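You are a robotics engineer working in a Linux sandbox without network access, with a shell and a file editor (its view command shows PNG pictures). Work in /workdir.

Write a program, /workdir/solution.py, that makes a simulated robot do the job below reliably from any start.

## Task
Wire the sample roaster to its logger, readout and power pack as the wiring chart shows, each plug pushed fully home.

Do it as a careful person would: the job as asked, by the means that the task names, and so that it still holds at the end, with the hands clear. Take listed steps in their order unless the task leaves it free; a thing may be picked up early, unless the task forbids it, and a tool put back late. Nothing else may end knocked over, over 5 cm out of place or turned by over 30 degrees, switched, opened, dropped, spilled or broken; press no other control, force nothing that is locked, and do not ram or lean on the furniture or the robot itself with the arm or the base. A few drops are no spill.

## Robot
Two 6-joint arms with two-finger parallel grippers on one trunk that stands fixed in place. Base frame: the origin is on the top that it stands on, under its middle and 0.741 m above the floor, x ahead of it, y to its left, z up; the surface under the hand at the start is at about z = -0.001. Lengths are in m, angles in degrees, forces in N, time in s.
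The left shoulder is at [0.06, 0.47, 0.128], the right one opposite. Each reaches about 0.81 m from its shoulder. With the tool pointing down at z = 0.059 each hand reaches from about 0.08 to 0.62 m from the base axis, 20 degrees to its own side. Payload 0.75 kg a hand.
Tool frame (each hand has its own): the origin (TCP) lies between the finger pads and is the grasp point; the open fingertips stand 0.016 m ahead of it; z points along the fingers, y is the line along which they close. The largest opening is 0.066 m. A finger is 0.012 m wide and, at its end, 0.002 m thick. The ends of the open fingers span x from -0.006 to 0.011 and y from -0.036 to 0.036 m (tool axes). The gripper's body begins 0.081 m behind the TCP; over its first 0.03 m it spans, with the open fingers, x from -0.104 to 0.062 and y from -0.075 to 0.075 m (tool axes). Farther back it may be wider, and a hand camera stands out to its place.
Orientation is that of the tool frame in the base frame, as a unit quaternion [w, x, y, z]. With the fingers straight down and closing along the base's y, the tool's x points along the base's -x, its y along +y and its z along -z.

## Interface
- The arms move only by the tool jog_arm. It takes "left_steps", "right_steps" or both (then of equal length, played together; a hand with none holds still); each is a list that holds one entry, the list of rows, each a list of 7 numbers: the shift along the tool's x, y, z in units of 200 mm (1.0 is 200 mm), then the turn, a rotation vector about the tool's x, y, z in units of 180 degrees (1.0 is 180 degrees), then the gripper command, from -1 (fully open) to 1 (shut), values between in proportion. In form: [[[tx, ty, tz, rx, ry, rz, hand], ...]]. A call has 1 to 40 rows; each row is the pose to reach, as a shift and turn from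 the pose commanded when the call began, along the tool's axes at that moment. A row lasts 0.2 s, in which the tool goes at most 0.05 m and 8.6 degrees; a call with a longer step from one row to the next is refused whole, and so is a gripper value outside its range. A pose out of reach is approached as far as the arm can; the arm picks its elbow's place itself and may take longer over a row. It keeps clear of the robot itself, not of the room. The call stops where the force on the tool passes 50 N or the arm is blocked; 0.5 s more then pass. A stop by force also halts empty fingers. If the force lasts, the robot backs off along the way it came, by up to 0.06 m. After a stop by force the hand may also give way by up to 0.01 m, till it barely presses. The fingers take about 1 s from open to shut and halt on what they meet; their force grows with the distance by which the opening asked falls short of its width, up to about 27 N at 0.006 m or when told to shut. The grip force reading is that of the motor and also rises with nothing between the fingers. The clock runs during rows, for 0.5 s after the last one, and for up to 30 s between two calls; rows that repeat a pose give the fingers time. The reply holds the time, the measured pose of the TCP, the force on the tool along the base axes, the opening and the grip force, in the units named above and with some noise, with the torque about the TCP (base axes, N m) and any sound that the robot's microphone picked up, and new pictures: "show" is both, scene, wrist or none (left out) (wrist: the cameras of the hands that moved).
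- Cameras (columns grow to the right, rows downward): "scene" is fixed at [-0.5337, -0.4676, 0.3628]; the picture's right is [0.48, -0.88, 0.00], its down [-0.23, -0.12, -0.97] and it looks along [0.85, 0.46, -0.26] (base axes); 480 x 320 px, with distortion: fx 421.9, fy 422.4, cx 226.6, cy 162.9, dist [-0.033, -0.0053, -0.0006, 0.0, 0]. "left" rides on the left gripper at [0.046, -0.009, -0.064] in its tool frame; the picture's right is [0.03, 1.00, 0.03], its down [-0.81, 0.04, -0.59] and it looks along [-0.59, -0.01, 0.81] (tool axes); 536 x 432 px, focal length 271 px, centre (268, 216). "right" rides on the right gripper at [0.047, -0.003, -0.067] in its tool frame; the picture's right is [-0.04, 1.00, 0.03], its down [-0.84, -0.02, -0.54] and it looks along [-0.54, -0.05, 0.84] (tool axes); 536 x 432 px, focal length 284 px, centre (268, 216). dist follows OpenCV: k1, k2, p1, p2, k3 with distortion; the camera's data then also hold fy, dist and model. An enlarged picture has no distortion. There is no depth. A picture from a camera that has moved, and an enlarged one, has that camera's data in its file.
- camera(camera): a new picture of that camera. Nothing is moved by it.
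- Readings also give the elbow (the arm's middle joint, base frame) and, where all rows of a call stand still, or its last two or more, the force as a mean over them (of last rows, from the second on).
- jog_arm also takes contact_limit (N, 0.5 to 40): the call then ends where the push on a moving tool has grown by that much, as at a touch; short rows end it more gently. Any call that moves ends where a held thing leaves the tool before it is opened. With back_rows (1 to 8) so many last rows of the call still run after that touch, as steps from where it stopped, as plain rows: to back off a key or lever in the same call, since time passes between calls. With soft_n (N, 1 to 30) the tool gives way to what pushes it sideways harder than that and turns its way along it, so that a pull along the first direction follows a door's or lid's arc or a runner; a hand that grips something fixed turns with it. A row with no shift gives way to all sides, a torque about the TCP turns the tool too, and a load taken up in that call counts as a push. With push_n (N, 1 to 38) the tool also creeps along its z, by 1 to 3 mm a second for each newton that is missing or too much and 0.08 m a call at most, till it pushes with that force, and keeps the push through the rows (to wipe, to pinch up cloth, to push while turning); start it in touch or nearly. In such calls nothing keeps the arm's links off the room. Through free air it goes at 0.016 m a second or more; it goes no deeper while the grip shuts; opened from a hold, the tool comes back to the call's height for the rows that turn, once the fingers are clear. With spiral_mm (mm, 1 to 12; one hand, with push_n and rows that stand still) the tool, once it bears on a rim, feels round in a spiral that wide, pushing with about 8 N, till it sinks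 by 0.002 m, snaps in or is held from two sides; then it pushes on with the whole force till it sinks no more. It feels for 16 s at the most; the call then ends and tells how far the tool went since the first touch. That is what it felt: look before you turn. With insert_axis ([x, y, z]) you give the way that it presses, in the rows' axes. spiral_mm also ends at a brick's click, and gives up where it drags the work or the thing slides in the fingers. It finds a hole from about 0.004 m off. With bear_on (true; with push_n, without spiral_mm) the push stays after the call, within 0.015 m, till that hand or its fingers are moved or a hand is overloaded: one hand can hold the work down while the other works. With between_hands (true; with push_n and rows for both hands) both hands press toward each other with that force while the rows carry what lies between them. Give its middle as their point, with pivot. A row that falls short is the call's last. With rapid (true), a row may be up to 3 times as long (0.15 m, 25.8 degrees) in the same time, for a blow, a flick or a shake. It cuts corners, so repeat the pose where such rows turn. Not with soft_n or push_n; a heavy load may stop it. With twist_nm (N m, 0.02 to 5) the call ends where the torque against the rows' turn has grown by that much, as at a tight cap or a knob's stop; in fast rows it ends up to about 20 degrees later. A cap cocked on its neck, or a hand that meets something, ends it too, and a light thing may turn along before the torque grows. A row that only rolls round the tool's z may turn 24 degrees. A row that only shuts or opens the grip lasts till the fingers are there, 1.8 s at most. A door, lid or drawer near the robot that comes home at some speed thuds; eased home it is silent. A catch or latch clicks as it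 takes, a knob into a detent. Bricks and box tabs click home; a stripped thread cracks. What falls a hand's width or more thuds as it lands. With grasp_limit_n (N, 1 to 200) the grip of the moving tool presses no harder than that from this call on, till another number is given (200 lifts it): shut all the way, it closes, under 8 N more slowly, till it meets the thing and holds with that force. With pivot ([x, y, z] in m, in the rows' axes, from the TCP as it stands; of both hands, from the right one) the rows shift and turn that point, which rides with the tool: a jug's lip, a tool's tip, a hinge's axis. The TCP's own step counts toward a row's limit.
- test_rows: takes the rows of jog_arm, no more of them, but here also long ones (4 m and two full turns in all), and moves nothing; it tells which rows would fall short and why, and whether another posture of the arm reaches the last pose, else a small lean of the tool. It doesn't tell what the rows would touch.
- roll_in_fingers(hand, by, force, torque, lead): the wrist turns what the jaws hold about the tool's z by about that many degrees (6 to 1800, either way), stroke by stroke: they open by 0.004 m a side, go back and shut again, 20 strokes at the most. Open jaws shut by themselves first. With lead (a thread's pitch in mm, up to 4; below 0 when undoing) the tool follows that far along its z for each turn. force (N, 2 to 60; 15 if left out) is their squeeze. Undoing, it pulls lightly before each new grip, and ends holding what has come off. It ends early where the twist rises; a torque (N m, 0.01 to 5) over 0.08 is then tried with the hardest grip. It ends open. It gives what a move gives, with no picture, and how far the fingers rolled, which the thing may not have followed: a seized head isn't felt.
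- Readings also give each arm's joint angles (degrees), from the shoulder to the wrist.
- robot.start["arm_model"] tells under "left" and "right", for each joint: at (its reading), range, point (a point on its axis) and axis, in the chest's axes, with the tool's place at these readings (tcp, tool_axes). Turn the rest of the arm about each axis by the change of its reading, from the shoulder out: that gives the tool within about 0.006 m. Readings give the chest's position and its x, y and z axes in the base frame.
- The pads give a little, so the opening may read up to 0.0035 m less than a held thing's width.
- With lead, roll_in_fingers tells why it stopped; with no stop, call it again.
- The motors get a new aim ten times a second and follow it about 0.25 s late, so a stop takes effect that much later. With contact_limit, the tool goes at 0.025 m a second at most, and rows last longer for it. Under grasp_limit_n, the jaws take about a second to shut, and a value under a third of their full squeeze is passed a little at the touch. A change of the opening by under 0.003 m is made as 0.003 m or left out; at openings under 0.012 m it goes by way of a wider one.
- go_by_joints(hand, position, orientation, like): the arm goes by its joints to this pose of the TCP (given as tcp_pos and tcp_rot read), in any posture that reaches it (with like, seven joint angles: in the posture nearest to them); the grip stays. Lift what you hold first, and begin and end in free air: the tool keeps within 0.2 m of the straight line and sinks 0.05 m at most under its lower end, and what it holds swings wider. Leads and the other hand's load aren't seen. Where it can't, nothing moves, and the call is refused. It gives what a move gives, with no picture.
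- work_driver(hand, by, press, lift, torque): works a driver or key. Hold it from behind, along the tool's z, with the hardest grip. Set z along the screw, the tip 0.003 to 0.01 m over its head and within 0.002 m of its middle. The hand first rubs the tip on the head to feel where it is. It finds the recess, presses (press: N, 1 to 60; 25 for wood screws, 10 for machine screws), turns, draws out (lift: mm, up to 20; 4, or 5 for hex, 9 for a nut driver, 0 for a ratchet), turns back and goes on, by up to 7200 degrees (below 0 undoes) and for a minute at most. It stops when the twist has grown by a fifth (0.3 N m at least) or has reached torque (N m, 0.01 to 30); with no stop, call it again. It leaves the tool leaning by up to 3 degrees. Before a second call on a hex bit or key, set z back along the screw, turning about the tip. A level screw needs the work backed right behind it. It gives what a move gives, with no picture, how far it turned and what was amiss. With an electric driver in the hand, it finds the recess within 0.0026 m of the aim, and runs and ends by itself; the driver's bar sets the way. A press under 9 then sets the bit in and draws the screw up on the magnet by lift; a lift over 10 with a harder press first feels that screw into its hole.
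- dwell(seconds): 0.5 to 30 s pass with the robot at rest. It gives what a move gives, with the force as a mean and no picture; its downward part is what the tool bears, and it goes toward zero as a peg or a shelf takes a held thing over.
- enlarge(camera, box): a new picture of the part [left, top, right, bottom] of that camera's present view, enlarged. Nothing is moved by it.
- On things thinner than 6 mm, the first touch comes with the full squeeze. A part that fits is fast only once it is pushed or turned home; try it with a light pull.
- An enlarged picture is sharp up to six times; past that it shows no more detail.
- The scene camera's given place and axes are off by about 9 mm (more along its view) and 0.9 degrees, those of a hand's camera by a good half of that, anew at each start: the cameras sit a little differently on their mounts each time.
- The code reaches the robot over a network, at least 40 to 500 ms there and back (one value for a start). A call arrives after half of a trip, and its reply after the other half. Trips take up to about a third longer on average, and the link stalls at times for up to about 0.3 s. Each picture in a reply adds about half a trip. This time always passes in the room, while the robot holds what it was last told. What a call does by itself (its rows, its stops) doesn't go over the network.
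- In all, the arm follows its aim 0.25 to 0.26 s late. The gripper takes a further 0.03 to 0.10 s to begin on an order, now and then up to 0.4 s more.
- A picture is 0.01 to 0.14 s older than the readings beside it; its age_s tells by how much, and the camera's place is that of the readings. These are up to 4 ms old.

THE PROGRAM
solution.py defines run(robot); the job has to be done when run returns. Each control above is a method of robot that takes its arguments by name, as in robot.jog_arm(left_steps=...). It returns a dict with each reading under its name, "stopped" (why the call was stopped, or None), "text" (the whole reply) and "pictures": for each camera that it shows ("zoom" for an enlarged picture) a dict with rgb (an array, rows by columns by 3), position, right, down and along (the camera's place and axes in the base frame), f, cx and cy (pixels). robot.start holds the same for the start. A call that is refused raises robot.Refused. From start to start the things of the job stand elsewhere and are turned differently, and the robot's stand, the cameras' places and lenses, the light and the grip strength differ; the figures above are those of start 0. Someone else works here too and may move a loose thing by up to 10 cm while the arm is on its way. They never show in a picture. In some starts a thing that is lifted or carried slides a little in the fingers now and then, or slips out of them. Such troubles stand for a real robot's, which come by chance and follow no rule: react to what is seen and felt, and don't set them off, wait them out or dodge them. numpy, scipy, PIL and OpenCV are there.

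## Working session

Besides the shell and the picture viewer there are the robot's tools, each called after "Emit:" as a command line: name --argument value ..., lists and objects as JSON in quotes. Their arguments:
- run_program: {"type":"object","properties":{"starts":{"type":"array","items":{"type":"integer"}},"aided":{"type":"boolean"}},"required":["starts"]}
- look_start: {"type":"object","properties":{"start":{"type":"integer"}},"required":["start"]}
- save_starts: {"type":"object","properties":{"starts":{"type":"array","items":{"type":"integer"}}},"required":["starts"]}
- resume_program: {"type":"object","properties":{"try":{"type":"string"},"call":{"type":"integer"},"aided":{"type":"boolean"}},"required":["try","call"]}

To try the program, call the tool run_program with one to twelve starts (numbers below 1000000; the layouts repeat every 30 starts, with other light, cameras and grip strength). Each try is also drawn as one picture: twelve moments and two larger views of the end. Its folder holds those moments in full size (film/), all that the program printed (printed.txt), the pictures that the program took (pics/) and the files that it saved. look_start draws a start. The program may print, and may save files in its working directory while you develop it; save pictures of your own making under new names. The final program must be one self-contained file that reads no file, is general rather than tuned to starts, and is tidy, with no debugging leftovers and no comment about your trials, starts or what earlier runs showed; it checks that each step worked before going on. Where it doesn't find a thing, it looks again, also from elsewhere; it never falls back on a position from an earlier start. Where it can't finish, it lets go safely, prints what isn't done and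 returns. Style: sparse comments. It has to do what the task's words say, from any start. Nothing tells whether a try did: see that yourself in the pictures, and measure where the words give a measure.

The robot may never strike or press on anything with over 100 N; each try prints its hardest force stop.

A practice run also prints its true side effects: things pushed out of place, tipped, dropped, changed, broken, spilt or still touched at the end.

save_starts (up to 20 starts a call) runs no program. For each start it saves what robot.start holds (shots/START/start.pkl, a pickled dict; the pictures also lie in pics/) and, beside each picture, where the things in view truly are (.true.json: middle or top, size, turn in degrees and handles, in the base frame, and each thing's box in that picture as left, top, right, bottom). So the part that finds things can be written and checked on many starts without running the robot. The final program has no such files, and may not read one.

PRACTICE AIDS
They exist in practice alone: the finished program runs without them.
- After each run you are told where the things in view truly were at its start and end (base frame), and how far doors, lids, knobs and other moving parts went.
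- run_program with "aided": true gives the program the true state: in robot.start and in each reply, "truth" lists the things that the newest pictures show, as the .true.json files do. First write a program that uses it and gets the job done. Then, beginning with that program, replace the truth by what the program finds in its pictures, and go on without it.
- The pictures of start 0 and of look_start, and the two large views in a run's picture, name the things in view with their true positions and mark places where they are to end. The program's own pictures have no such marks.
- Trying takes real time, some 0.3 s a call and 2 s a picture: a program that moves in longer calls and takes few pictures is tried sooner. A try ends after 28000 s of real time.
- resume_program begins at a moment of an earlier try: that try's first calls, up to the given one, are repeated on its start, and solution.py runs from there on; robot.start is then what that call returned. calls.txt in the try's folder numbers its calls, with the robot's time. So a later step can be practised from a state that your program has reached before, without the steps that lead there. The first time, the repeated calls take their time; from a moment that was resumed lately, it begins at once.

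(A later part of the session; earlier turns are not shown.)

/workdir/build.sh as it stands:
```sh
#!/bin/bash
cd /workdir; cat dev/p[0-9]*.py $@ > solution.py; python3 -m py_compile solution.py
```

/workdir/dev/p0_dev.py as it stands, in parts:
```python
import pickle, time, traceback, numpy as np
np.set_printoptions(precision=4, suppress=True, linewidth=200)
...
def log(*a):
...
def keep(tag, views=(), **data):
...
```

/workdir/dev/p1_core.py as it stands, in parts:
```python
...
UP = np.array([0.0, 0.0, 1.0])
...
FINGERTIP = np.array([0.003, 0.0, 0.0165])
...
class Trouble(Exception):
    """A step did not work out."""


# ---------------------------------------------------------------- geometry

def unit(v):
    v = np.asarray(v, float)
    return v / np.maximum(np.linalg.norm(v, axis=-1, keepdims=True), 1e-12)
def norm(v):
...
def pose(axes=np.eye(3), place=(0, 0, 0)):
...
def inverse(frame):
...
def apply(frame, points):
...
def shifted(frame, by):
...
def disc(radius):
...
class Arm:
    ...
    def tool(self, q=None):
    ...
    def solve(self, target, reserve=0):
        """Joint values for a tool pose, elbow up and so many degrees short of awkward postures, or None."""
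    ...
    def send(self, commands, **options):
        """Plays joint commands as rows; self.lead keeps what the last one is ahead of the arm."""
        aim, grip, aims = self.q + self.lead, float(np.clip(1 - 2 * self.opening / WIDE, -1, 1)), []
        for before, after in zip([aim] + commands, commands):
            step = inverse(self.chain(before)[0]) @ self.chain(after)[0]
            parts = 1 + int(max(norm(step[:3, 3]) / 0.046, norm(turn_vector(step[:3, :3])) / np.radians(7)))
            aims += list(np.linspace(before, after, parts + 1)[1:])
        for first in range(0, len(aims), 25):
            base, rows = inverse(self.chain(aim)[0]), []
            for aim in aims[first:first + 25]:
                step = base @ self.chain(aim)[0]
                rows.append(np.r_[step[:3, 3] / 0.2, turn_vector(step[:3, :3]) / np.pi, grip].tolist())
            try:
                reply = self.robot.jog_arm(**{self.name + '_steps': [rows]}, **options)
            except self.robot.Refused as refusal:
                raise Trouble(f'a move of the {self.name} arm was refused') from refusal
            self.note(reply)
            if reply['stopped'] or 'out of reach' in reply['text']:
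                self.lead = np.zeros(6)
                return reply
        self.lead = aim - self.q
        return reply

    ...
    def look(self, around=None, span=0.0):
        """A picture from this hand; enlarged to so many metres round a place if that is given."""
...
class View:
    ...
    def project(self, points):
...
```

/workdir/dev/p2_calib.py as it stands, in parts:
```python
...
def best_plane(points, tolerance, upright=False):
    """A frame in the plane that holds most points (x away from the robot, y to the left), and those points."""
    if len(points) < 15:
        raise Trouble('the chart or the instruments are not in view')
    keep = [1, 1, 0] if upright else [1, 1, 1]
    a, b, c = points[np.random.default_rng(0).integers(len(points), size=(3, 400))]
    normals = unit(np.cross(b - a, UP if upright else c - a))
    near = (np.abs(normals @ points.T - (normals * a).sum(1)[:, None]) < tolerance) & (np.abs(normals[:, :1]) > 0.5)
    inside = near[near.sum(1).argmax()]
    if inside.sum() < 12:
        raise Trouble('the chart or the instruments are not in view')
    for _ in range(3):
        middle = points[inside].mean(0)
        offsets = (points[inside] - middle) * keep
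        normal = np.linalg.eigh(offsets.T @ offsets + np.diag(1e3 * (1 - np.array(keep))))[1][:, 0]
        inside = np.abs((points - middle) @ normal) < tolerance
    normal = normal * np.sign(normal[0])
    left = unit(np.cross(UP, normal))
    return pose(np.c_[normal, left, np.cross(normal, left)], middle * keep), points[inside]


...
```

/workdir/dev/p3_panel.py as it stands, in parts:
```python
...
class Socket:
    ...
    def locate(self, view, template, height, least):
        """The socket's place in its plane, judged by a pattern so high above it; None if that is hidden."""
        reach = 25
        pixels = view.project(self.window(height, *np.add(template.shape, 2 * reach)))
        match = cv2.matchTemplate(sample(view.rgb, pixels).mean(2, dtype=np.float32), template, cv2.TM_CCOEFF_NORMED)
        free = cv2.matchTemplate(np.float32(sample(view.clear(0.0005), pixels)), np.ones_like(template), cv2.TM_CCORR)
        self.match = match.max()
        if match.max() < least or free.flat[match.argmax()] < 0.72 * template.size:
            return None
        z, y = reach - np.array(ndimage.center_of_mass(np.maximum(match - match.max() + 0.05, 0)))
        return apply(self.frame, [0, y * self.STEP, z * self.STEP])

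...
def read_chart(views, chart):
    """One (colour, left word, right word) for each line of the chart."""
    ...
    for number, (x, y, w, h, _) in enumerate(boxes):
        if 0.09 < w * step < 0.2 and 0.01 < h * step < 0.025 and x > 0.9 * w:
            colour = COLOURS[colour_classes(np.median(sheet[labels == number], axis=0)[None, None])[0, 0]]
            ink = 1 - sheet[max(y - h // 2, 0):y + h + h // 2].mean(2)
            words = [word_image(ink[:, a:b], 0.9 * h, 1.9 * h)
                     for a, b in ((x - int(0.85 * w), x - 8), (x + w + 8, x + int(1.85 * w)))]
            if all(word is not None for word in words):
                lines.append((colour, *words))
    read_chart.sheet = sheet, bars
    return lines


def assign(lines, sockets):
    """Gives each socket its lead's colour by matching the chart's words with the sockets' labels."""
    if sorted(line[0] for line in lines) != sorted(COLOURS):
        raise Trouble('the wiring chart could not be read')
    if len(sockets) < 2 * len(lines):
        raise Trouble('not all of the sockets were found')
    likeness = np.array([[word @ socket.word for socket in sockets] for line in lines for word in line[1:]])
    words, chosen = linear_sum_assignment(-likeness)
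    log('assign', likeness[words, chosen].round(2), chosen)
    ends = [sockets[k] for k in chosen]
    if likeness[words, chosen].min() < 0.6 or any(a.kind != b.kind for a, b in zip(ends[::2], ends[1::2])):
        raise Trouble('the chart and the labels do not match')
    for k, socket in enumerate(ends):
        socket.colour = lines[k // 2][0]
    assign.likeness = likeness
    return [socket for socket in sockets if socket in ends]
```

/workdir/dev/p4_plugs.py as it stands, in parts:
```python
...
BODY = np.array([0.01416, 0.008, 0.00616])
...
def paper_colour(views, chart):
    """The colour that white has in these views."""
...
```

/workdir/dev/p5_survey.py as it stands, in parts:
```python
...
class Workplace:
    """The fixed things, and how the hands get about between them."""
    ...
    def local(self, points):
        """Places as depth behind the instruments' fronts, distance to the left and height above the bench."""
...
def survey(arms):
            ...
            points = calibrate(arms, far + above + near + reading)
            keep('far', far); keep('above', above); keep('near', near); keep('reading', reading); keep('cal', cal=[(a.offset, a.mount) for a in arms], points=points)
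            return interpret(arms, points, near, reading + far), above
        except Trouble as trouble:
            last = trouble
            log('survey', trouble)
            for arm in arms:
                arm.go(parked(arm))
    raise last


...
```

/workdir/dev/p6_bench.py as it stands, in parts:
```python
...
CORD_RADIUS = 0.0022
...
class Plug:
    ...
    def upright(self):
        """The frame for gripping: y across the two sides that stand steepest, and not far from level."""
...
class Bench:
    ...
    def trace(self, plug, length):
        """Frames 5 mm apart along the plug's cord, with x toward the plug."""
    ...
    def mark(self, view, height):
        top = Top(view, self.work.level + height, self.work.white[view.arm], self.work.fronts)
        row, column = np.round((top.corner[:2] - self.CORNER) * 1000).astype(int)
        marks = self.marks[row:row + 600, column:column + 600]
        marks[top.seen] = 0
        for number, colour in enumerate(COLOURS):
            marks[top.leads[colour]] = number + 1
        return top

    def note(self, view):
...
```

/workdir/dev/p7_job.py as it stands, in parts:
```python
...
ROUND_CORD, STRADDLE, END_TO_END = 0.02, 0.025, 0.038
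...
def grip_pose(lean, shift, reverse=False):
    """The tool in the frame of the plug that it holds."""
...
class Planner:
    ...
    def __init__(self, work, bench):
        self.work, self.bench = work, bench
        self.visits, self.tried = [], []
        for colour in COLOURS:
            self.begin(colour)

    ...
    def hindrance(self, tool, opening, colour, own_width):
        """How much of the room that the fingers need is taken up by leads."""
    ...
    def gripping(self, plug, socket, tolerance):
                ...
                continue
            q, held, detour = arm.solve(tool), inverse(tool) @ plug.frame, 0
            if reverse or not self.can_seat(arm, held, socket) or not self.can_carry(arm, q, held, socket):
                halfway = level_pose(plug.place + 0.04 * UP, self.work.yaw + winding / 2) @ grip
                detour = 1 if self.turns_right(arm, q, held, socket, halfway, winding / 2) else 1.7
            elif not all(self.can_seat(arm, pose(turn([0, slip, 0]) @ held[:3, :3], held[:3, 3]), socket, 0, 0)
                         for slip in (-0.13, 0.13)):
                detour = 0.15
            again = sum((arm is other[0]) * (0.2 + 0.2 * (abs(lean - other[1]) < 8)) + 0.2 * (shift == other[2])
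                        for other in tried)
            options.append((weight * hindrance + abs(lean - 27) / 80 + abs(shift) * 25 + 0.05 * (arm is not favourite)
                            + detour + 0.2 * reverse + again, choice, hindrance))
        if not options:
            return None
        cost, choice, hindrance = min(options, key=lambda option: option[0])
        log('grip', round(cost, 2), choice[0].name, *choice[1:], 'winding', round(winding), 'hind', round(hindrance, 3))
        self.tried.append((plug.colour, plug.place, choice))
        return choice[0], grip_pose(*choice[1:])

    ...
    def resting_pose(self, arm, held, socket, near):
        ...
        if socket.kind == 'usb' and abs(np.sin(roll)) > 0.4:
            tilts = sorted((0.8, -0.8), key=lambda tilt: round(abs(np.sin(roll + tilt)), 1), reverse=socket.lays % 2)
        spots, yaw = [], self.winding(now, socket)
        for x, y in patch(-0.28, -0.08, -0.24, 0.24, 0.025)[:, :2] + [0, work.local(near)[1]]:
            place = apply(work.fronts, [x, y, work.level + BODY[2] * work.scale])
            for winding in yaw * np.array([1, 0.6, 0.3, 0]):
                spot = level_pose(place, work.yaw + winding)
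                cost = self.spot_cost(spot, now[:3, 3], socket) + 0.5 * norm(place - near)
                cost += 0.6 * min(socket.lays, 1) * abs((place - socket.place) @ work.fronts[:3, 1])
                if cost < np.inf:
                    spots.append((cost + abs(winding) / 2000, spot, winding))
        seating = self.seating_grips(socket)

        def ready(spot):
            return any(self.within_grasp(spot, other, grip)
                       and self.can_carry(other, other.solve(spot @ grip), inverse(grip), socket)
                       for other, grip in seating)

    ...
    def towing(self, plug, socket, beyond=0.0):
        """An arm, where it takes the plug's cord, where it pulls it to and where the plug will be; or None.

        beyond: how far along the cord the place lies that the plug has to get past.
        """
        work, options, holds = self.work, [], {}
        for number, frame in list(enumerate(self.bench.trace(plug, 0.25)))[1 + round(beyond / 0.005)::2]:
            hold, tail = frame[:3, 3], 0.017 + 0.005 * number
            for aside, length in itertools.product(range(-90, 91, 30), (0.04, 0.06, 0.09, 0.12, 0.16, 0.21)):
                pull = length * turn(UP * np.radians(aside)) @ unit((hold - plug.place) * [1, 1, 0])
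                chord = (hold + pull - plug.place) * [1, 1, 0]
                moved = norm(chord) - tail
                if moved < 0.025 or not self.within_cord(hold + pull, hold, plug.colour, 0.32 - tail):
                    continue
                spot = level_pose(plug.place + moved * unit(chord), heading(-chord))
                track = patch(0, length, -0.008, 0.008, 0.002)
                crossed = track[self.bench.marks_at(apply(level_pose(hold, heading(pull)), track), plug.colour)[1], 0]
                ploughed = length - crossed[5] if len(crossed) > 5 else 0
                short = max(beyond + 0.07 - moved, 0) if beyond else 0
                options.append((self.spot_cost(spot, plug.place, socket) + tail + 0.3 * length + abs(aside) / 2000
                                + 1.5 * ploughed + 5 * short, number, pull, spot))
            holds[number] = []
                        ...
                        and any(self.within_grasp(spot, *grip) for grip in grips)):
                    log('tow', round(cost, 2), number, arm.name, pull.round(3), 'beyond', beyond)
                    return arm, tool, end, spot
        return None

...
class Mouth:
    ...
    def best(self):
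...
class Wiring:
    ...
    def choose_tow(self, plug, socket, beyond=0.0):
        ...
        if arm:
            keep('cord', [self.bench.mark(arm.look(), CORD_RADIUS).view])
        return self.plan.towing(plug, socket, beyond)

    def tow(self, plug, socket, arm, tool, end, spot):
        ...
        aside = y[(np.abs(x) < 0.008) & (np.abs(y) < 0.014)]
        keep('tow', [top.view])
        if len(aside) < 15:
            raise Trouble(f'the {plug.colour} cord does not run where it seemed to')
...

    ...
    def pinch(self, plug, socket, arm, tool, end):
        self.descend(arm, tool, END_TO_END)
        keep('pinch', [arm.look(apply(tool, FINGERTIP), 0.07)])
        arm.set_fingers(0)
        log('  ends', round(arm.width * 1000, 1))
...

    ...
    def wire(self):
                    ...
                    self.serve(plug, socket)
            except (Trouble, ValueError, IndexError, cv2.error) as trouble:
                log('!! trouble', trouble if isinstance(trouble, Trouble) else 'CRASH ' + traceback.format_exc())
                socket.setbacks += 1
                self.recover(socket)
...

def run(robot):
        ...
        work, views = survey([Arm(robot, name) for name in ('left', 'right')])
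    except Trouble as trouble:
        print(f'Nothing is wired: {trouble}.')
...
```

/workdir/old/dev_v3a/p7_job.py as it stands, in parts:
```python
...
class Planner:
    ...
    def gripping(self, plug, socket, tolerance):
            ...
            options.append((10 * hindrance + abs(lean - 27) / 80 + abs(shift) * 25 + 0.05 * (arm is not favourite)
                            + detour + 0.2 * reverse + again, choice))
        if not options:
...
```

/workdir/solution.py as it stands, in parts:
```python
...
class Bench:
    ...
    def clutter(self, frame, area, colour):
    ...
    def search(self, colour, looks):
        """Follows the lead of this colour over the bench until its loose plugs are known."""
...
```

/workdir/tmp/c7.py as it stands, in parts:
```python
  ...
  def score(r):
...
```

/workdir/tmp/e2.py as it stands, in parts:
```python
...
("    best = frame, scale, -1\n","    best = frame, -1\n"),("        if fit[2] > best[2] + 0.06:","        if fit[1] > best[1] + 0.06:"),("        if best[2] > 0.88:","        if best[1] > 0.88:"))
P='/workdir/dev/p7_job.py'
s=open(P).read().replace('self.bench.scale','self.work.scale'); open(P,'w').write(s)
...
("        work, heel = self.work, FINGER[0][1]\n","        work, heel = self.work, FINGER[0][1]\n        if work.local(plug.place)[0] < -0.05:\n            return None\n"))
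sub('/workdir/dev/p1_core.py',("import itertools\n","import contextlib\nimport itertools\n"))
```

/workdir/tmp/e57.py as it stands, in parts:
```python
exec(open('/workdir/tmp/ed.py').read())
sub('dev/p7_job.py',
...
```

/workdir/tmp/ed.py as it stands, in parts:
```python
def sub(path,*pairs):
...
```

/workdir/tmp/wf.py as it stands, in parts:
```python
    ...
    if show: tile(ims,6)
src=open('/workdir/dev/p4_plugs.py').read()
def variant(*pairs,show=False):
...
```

```bash
cd /workdir && cat > tmp/q2.py <<'E'
import glob,re
for f in sorted(glob.glob('runs/02[12]_*/log.txt')):
    L=open(f).read().split('\n'); o=[]
    for i,l in enumerate(L):
        if l[6:10]=='tow ':
            n=l[6:].split()[2]; r=''
            for m in L[i+1:i+6]:
                if '== next' in m: break
                if '  cord' in m: r+=m.split()[-1]
                if 'trouble' in m: r+='!'
            o.append(f'{n}:{r}')
    if o: print(f[-11:-8],*o,end=' | ')
E
python3 tmp/q2.py; python3 -W ignore tmp/pk.py 022 152:55-58 150:108-110 160:83-85
```

```text
134 7:2.1 24:2.7 10:2.1 | 139 7:2.0 8:2.6 | 140 2:0.7 19:2.5 15:2.5 9:2.2 | 142 9:2.9 11:2.3 15:2.7!! | 143 23:2.2! 13:2.2 26:2.6 | 144 23:3.1 | 146 11:2.2 1:5.1 | 147 1:5.5 49:2.7 5:2.5 | 148 4:2.9 | 149 1:5.3 25:2.5 5:3.1 | 150 1:14.6! 1:5.3 | 152 1:0.0! 7:1.6 6:1.8! | 153 36:2.4 | 155 24:1.8 21:2.1 | 156 1:5.5 9:2.6 | 157 3:2.6 | 158 3:2.3 | 160 12:2.5 3:3.2 8:! 8:! 8:! 2:2.4 | 161 39:2.3 | 
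```

View /workdir/tmp/m.png

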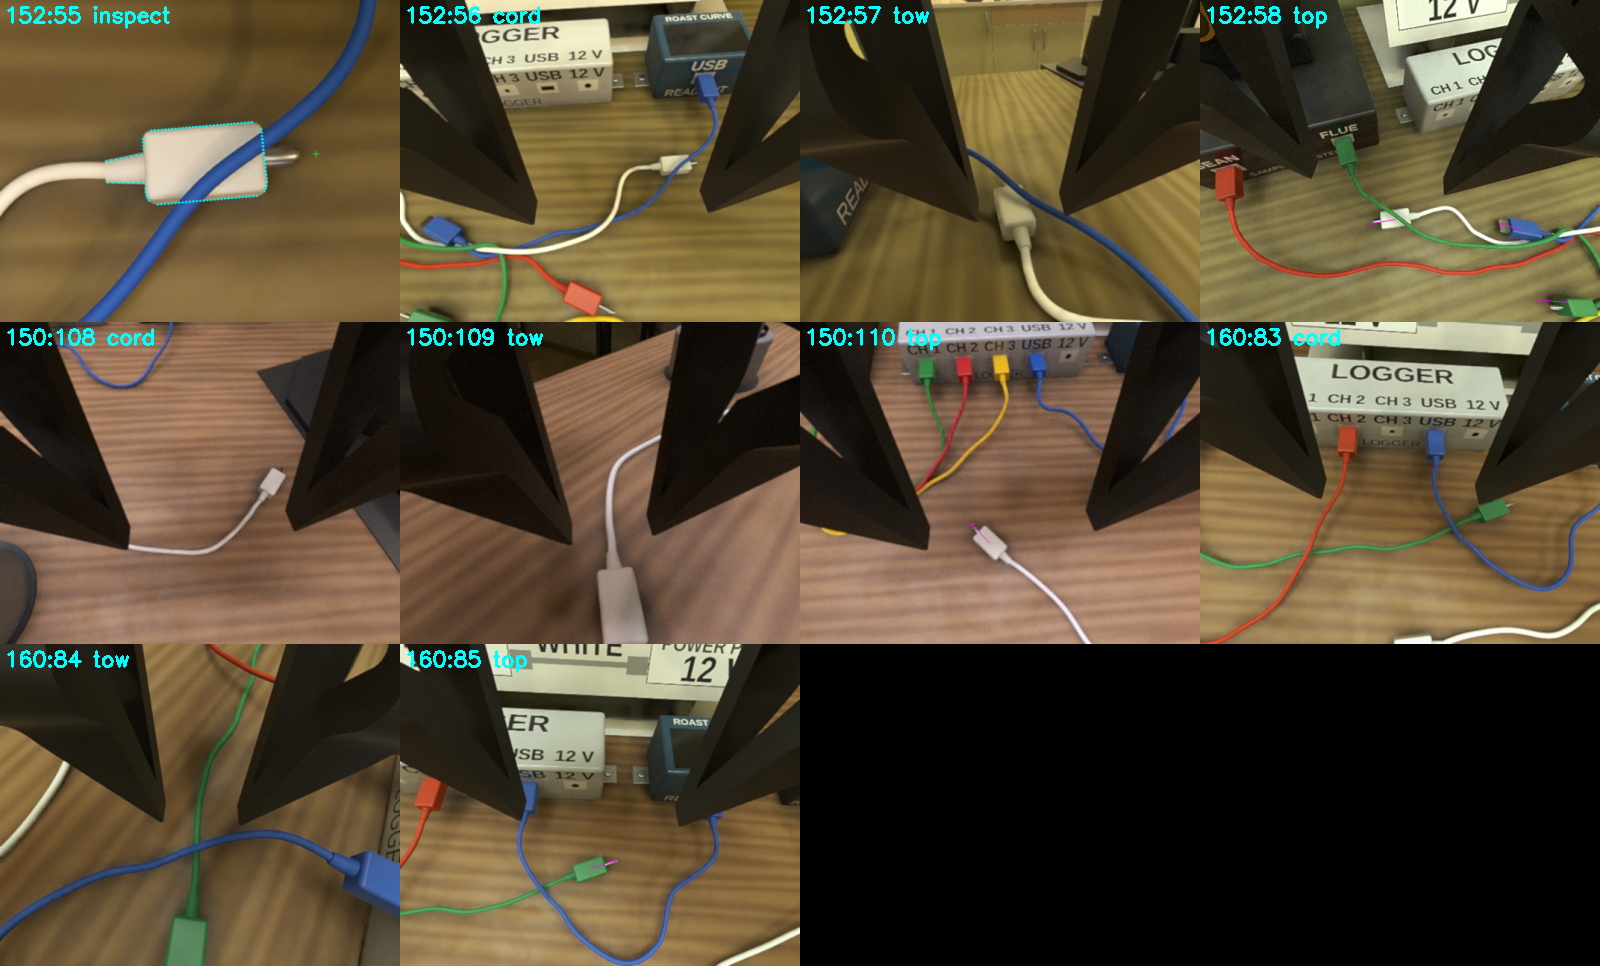

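```bash
cd /workdir && cat tmp/ed.py && cat > tmp/e1.py <<'E'
exec(open('/workdir/tmp/ed.py').read())
sub('/workdir/dev/p1_core.py',
("""            if reply['stopped'] or 'out of reach' in reply['text']:
""","""            short = norm((self.tool(aim) - self.tool())[:3, 3])
            if reply['stopped'] or 'out of reach' in reply['text'] and short > 0.012:
"""))
sub('/workdir/dev/p7_job.py',
("self.visits, self.tried = [], []","self.visits, self.tried, self.towed_at = [], [], []"),
("""                cost += 0.6 * min(socket.lays, 1) * abs((place - socket.place) @ work.fronts[:3, 1])
""","""                back, aside, _ = np.abs(apply(inverse(socket.frame), place))
                cost += 0.6 * min(socket.lays, 1) * (aside + max(back - 0.2, 0))
"""),
("""            for aside, length in itertools.product(range(-90, 91, 30), (0.04, 0.06, 0.09, 0.12, 0.16, 0.21)):
""","""            awkward = 0.04 * (number < 3) + 0.1 * sum(norm(hold - place) < 0.012 for place in self.towed_at)
            for aside, length in itertools.product(range(-90, 91, 30), (0.04, 0.06, 0.09, 0.12, 0.16, 0.21)):
"""),
("+ 1.5 * ploughed + 5 * short, number, pull, spot))","+ 1.5 * ploughed + 5 * short + awkward, number, pull, spot))"),
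("""                    log('tow', round(cost, 2)""","""                    self.towed_at.append(cord[number][:3, 3])
                    log('tow', round(cost, 2)"""),
("""        work, options, holds = self.work, [], {}
        for number, frame in list(enumerate(self.bench.trace(plug, 0.25)))[""","""        work, cord, options, holds = self.work, self.bench.trace(plug, 0.25), [], {}
        for number, frame in list(enumerate(cord))["""),
("""            again = sum((arm is other[0])""","""            detour += 0.15 * (1 + len(tried)) * (arm.solve(shifted(tool, 0.05 * UP), 5) is None)
            again = sum((arm is other[0])"""),
)
E
python3 tmp/e1.py && ./build.sh dev/zdev.py && python3 -W ignore tmp/t7.py 120 123
```

```text
def sub(path,*pairs):
    s=open(path).read()
    for a,b in pairs:
        assert s.count(a)==1,(path,a,s.count(a)); s=s.replace(a,b)
    open(path,'w').write(s)
def between(path,a,b,new):
    s=open(path).read(); i=s.index(a); j=s.index(b,i) if b else len(s); open(path,'w').write(s[:i]+new+s[j:])
120 {'r': 2, 'y': 2, 'g': 2, 'b': 2, 'w': 2} trace [13, 40, 40, 38, 40, 40, 40, 34, 40, 40] grips [3, 3, 3, 14, 14, 13, 10, 7, 7, 3]
    b8:r15L b6:r30 g2:l35 g3:r25 r0:l35 r4:r25(notow) w9:r25L w7:r25 y1:r25L y5:r-25L 0.1 0.2
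123 {'r': 2, 'y': 2, 'g': 2, 'b': 2, 'w': 2} trace [40, 40, 40, 40, 40, 40, 40, 40, 40, 40] grips [3, 3, 3, 7, 11, 12, 10, 7, 7, 7]
    g2:l35 g3:l35 b8:r25 b6:r25 r0:l35 r4:l25 w9:r25 w7:r25 y1:r25L y5:r35 0.3 0.6
```

```bash
cd /workdir && cat > tmp/strip.py <<'E'
import ast,glob,sys
src=''.join(open(f).read() for f in sorted(glob.glob('/workdir/dev/p[1-9]*.py')))
def dbg(n):
    if isinstance(n,ast.Expr) and isinstance(n.value,ast.Call) and getattr(n.value.func,'id','') in('log','keep'): return True
    return isinstance(n,(ast.If,ast.For)) and not n.orelse and all(dbg(b) for b in n.body)
drop=set()
for n in ast.walk(ast.parse(src)):
    if dbg(n): drop|=set(range(n.lineno,n.end_lineno+1))
out=''.join(l for i,l in enumerate(src.splitlines(True),1) if i not in drop and '#DEV' not in l)
ast.parse(out)
open(sys.argv[1],'w').write(out)
E
cat > tmp/e2.py <<'E'
exec(open('/workdir/tmp/ed.py').read())
sub('/workdir/dev/p2_calib.py',
("keep = [1, 1, 0] if","free = [1, 1, 0] if"),("- middle) * keep","- middle) * free"),("np.array(keep)","np.array(free)"),("middle * keep)","middle * free)"))
sub('/workdir/dev/p3_panel.py',
("        self.match = match.max()\n","        self.match = match.max()  #DEV\n"),
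("    read_chart.sheet = sheet, bars\n",""),("    assign.likeness = likeness\n",""))
sub('/workdir/dev/p6_bench.py',
("""            marks[top.leads[colour]] = number + 1
""","""            marks[top.leads[colour]] = number + 1
        if height == CORD_RADIUS: keep('cord', [view])
"""))
sub('/workdir/dev/p7_job.py',
("            keep('cord', [self.bench.mark(arm.look(), CORD_RADIUS).view])\n","            self.bench.mark(arm.look(), CORD_RADIUS)\n"),
("        keep('tow', [top.view])\n",""),
("        keep('pinch', [arm.look(apply(tool, FINGERTIP), 0.07)])\n",""),
("+ detour + 0.2 * reverse + again, choice, hindrance))","+ detour + 0.2 * reverse + again, choice))"),
("""        cost, choice, hindrance = min(options, key=lambda option: option[0])
        log('grip', round(cost, 2), choice[0].name, *choice[1:], 'winding', round(winding), 'hind', round(hindrance, 3))
""","""        choice = min(options, key=lambda option: option[0])[1]
        log('grip', round(min(o[0] for o in options), 2), choice[0].name, *choice[1:], 'winding', round(winding), 'hind', round(self.hindrance(plug.upright() @ grip_pose(*choice[1:]), STRADDLE, plug.colour, 2 * BODY[1]), 3))
"""))
E
python3 tmp/e2.py && python3 tmp/strip.py tmp/final.py && wc tmp/final.py && awk 'length>120{print FILENAME":"NR": "length": "$0}' tmp/final.py | cut -c1-200; python3 -m pyflakes tmp/final.py 2>&1 | head; python3 -m pycodestyle --version; python3 -m ruff --version; python3 -m pylint --version
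```

```text
  1972  12693 105649 tmp/final.py
tmp/final.py:640: 123:         paper = cv2.resize(cv2.morphologyEx(cv2.blur(part, (5, 5))[::4, ::4], cv2.MORPH_CLOSE, disc(9)), part.shape[1::-1])
tmp/final.py:717: 122:     return view.project(places) + normals * (radii * scale * view.f / ((places - view.place) @ view.pose[:3, 2]))[:, None]
tmp/final.py:751: 128:     peak = np.maximum(score - 0.7 * score.max(1, keepdims=True), 1e-9) * (np.abs(np.arange(score.shape[1]) - best[:, None]) < 4)
tmp/final.py:1046: 145:     return Workplace(arms, fronts, chart, sockets, {arm: paper_colour([view for view in chart_views if view.arm is arm], chart) for arm in arms})
tmp/final.py:1612: 122:         if self.bench.clutter(plug.upright(), nose, plug.colour) > 0.02 or work.local(apply(frame, nose))[:, 0].max() > 0:
python3.13: No module named pyflakes
python3.13: No module named pycodestyle
python3.13: No module named ruff
python3.13: No module named pylint
```

```bash
cd /workdir && cat > tmp/e3.py <<'E'
exec(open('/workdir/tmp/ed.py').read())
sub('/workdir/dev/p1_core.py',
('''    """A step did not work out."""

''','''    """A step did not work out."""


# A picture that shows too little to compute with fails a step as well.
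FAILURES = (Trouble, ValueError, IndexError, cv2.error)

'''))
sub('/workdir/dev/p3_panel.py',
("""        paper = cv2.resize(cv2.morphologyEx(cv2.blur(part, (5, 5))[::4, ::4], cv2.MORPH_CLOSE, disc(9)), part.shape[1::-1])
        arrow = grid - view.place
""","""        paper = cv2.morphologyEx(cv2.blur(part, (5, 5))[::4, ::4], cv2.MORPH_CLOSE, disc(9))
        paper, arrow = cv2.resize(paper, part.shape[1::-1]), grid - view.place
"""))
sub('/workdir/dev/p4_plugs.py',
("""    return view.project(places) + normals * (radii * scale * view.f / ((places - view.place) @ view.pose[:3, 2]))[:, None]
""","""    depths = (places - view.place) @ view.pose[:3, 2]
    return view.project(places) + normals * (radii * scale * view.f / depths)[:, None]
"""),
("""    peak = np.maximum(score - 0.7 * score.max(1, keepdims=True), 1e-9) * (np.abs(np.arange(score.shape[1]) - best[:, None]) < 4)
""","""    peak = np.maximum(score - 0.7 * score.max(1, keepdims=True), 1e-9)
    peak *= np.abs(np.arange(score.shape[1]) - best[:, None]) < 4
"""))
sub('/workdir/dev/p5_survey.py',
("""    return Workplace(arms, fronts, chart, sockets, {arm: paper_colour([view for view in chart_views if view.arm is arm], chart) for arm in arms})
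""","""    white = {arm: paper_colour([view for view in chart_views if view.arm is arm], chart) for arm in arms}
    return Workplace(arms, fronts, chart, sockets, white)
"""),
("except Trouble as trouble:","except FAILURES as trouble:"),
("    raise last\n","    raise Trouble(last)\n"))
sub('/workdir/dev/p7_job.py',
("""        if self.bench.clutter(plug.upright(), nose, plug.colour) > 0.02 or work.local(apply(frame, nose))[:, 0].max() > 0:
""","""        if (self.bench.clutter(plug.upright(), nose, plug.colour) > 0.02
                or work.local(apply(frame, nose))[:, 0].max() > 0):
"""),
("""            except (Trouble, ValueError, IndexError, cv2.error) as trouble:
                log('!! trouble', trouble if isinstance(trouble, Trouble) else 'CRASH ' + traceback.format_exc())
""","""            except FAILURES:
                log('!! trouble', sys.exception() if isinstance(sys.exception(), Trouble) else 'CRASH ' + traceback.format_exc())
"""))
sub('/workdir/dev/p0_dev.py',("import pickle, time,","import sys, pickle, time,"))
E
cat > tmp/lint.py <<'E'
import ast,sys,re,collections
src=open(sys.argv[1]).read(); T=ast.parse(src)
loads=collections.Counter(n.id for n in ast.walk(T) if isinstance(n,ast.Name) and isinstance(n.ctx,ast.Load))
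attrs=collections.Counter(n.attr for n in ast.walk(T) if isinstance(n,ast.Attribute) and isinstance(n.ctx,ast.Load))
import builtins
defined=set(dir(builtins))
for n in ast.walk(T):
    if isinstance(n,(ast.FunctionDef,ast.ClassDef)):
        defined.add(n.name)
        if not loads[n.name] and not attrs[n.name] and n.name not in('run','__init__'): print('unused def',n.name)
    if isinstance(n,ast.alias):
        nm=n.asname or n.name; defined.add(nm)
        if not loads[nm]: print('unused import',nm)
    if isinstance(n,ast.arg): defined.add(n.arg)
    if isinstance(n,ast.ExceptHandler) and n.name: defined.add(n.name)
    if isinstance(n,ast.Name) and isinstance(n.ctx,ast.Store):
        defined.add(n.id)
        if not loads[n.id] and not attrs[n.id] and n.id!='_': print('unused name',n.id,n.lineno)
    if isinstance(n,ast.Attribute) and isinstance(n.ctx,ast.Store) and not attrs[n.attr]: print('unused attr',n.attr)
    if isinstance(n,ast.FunctionDef):
        L={m.id for m in ast.walk(n) if isinstance(m,ast.Name) and isinstance(m.ctx,ast.Load)}
        S={m.id for m in ast.walk(n) if isinstance(m,ast.Name) and isinstance(m.ctx,ast.Store)}|{a.arg for a in n.args.args}
        if S-L-{'_','self'}: print('unused in',n.name,S-L-{'_','self'})
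print('undefined',set(loads)-defined)
for i,l in enumerate(src.split('\n'),1):
    if len(l)>120 or l!=l.rstrip() or re.search(r'truth|open\(|pickle|print\(|start \d|trial run',l): print(i,l[:140])
if re.search(r'\n\n\n\n',src): print('blank lines')
E
python3 tmp/e3.py && python3 tmp/strip.py tmp/final.py && python3 tmp/lint.py tmp/final.py && ./build.sh dev/zdev.py && python3 -W ignore tmp/t7.py 121
```

```text
unused in rake {'socket'}
unused in pinch {'socket'}
undefined set()
1971                 print(f'Not done: the {socket.colour} plug for socket {number} from the left {state}.')
1978         print(f'Nothing is wired: {trouble}.')
121 {'r': 2, 'y': 2, 'g': 2, 'b': 2, 'w': 2} trace [40, 40, 40, 40, 40, 40, 40, 40, 40, 40] grips [4, 4, 3, 7, 7, 11, 12, 9, 7, 7]
    b8:r25L g2:l35 b6:NONE(notow) g3:l25 r0:l35 r4:l35 y1:r30L y5:r30 w9:r25 w7:r25 1.1 1.1
```

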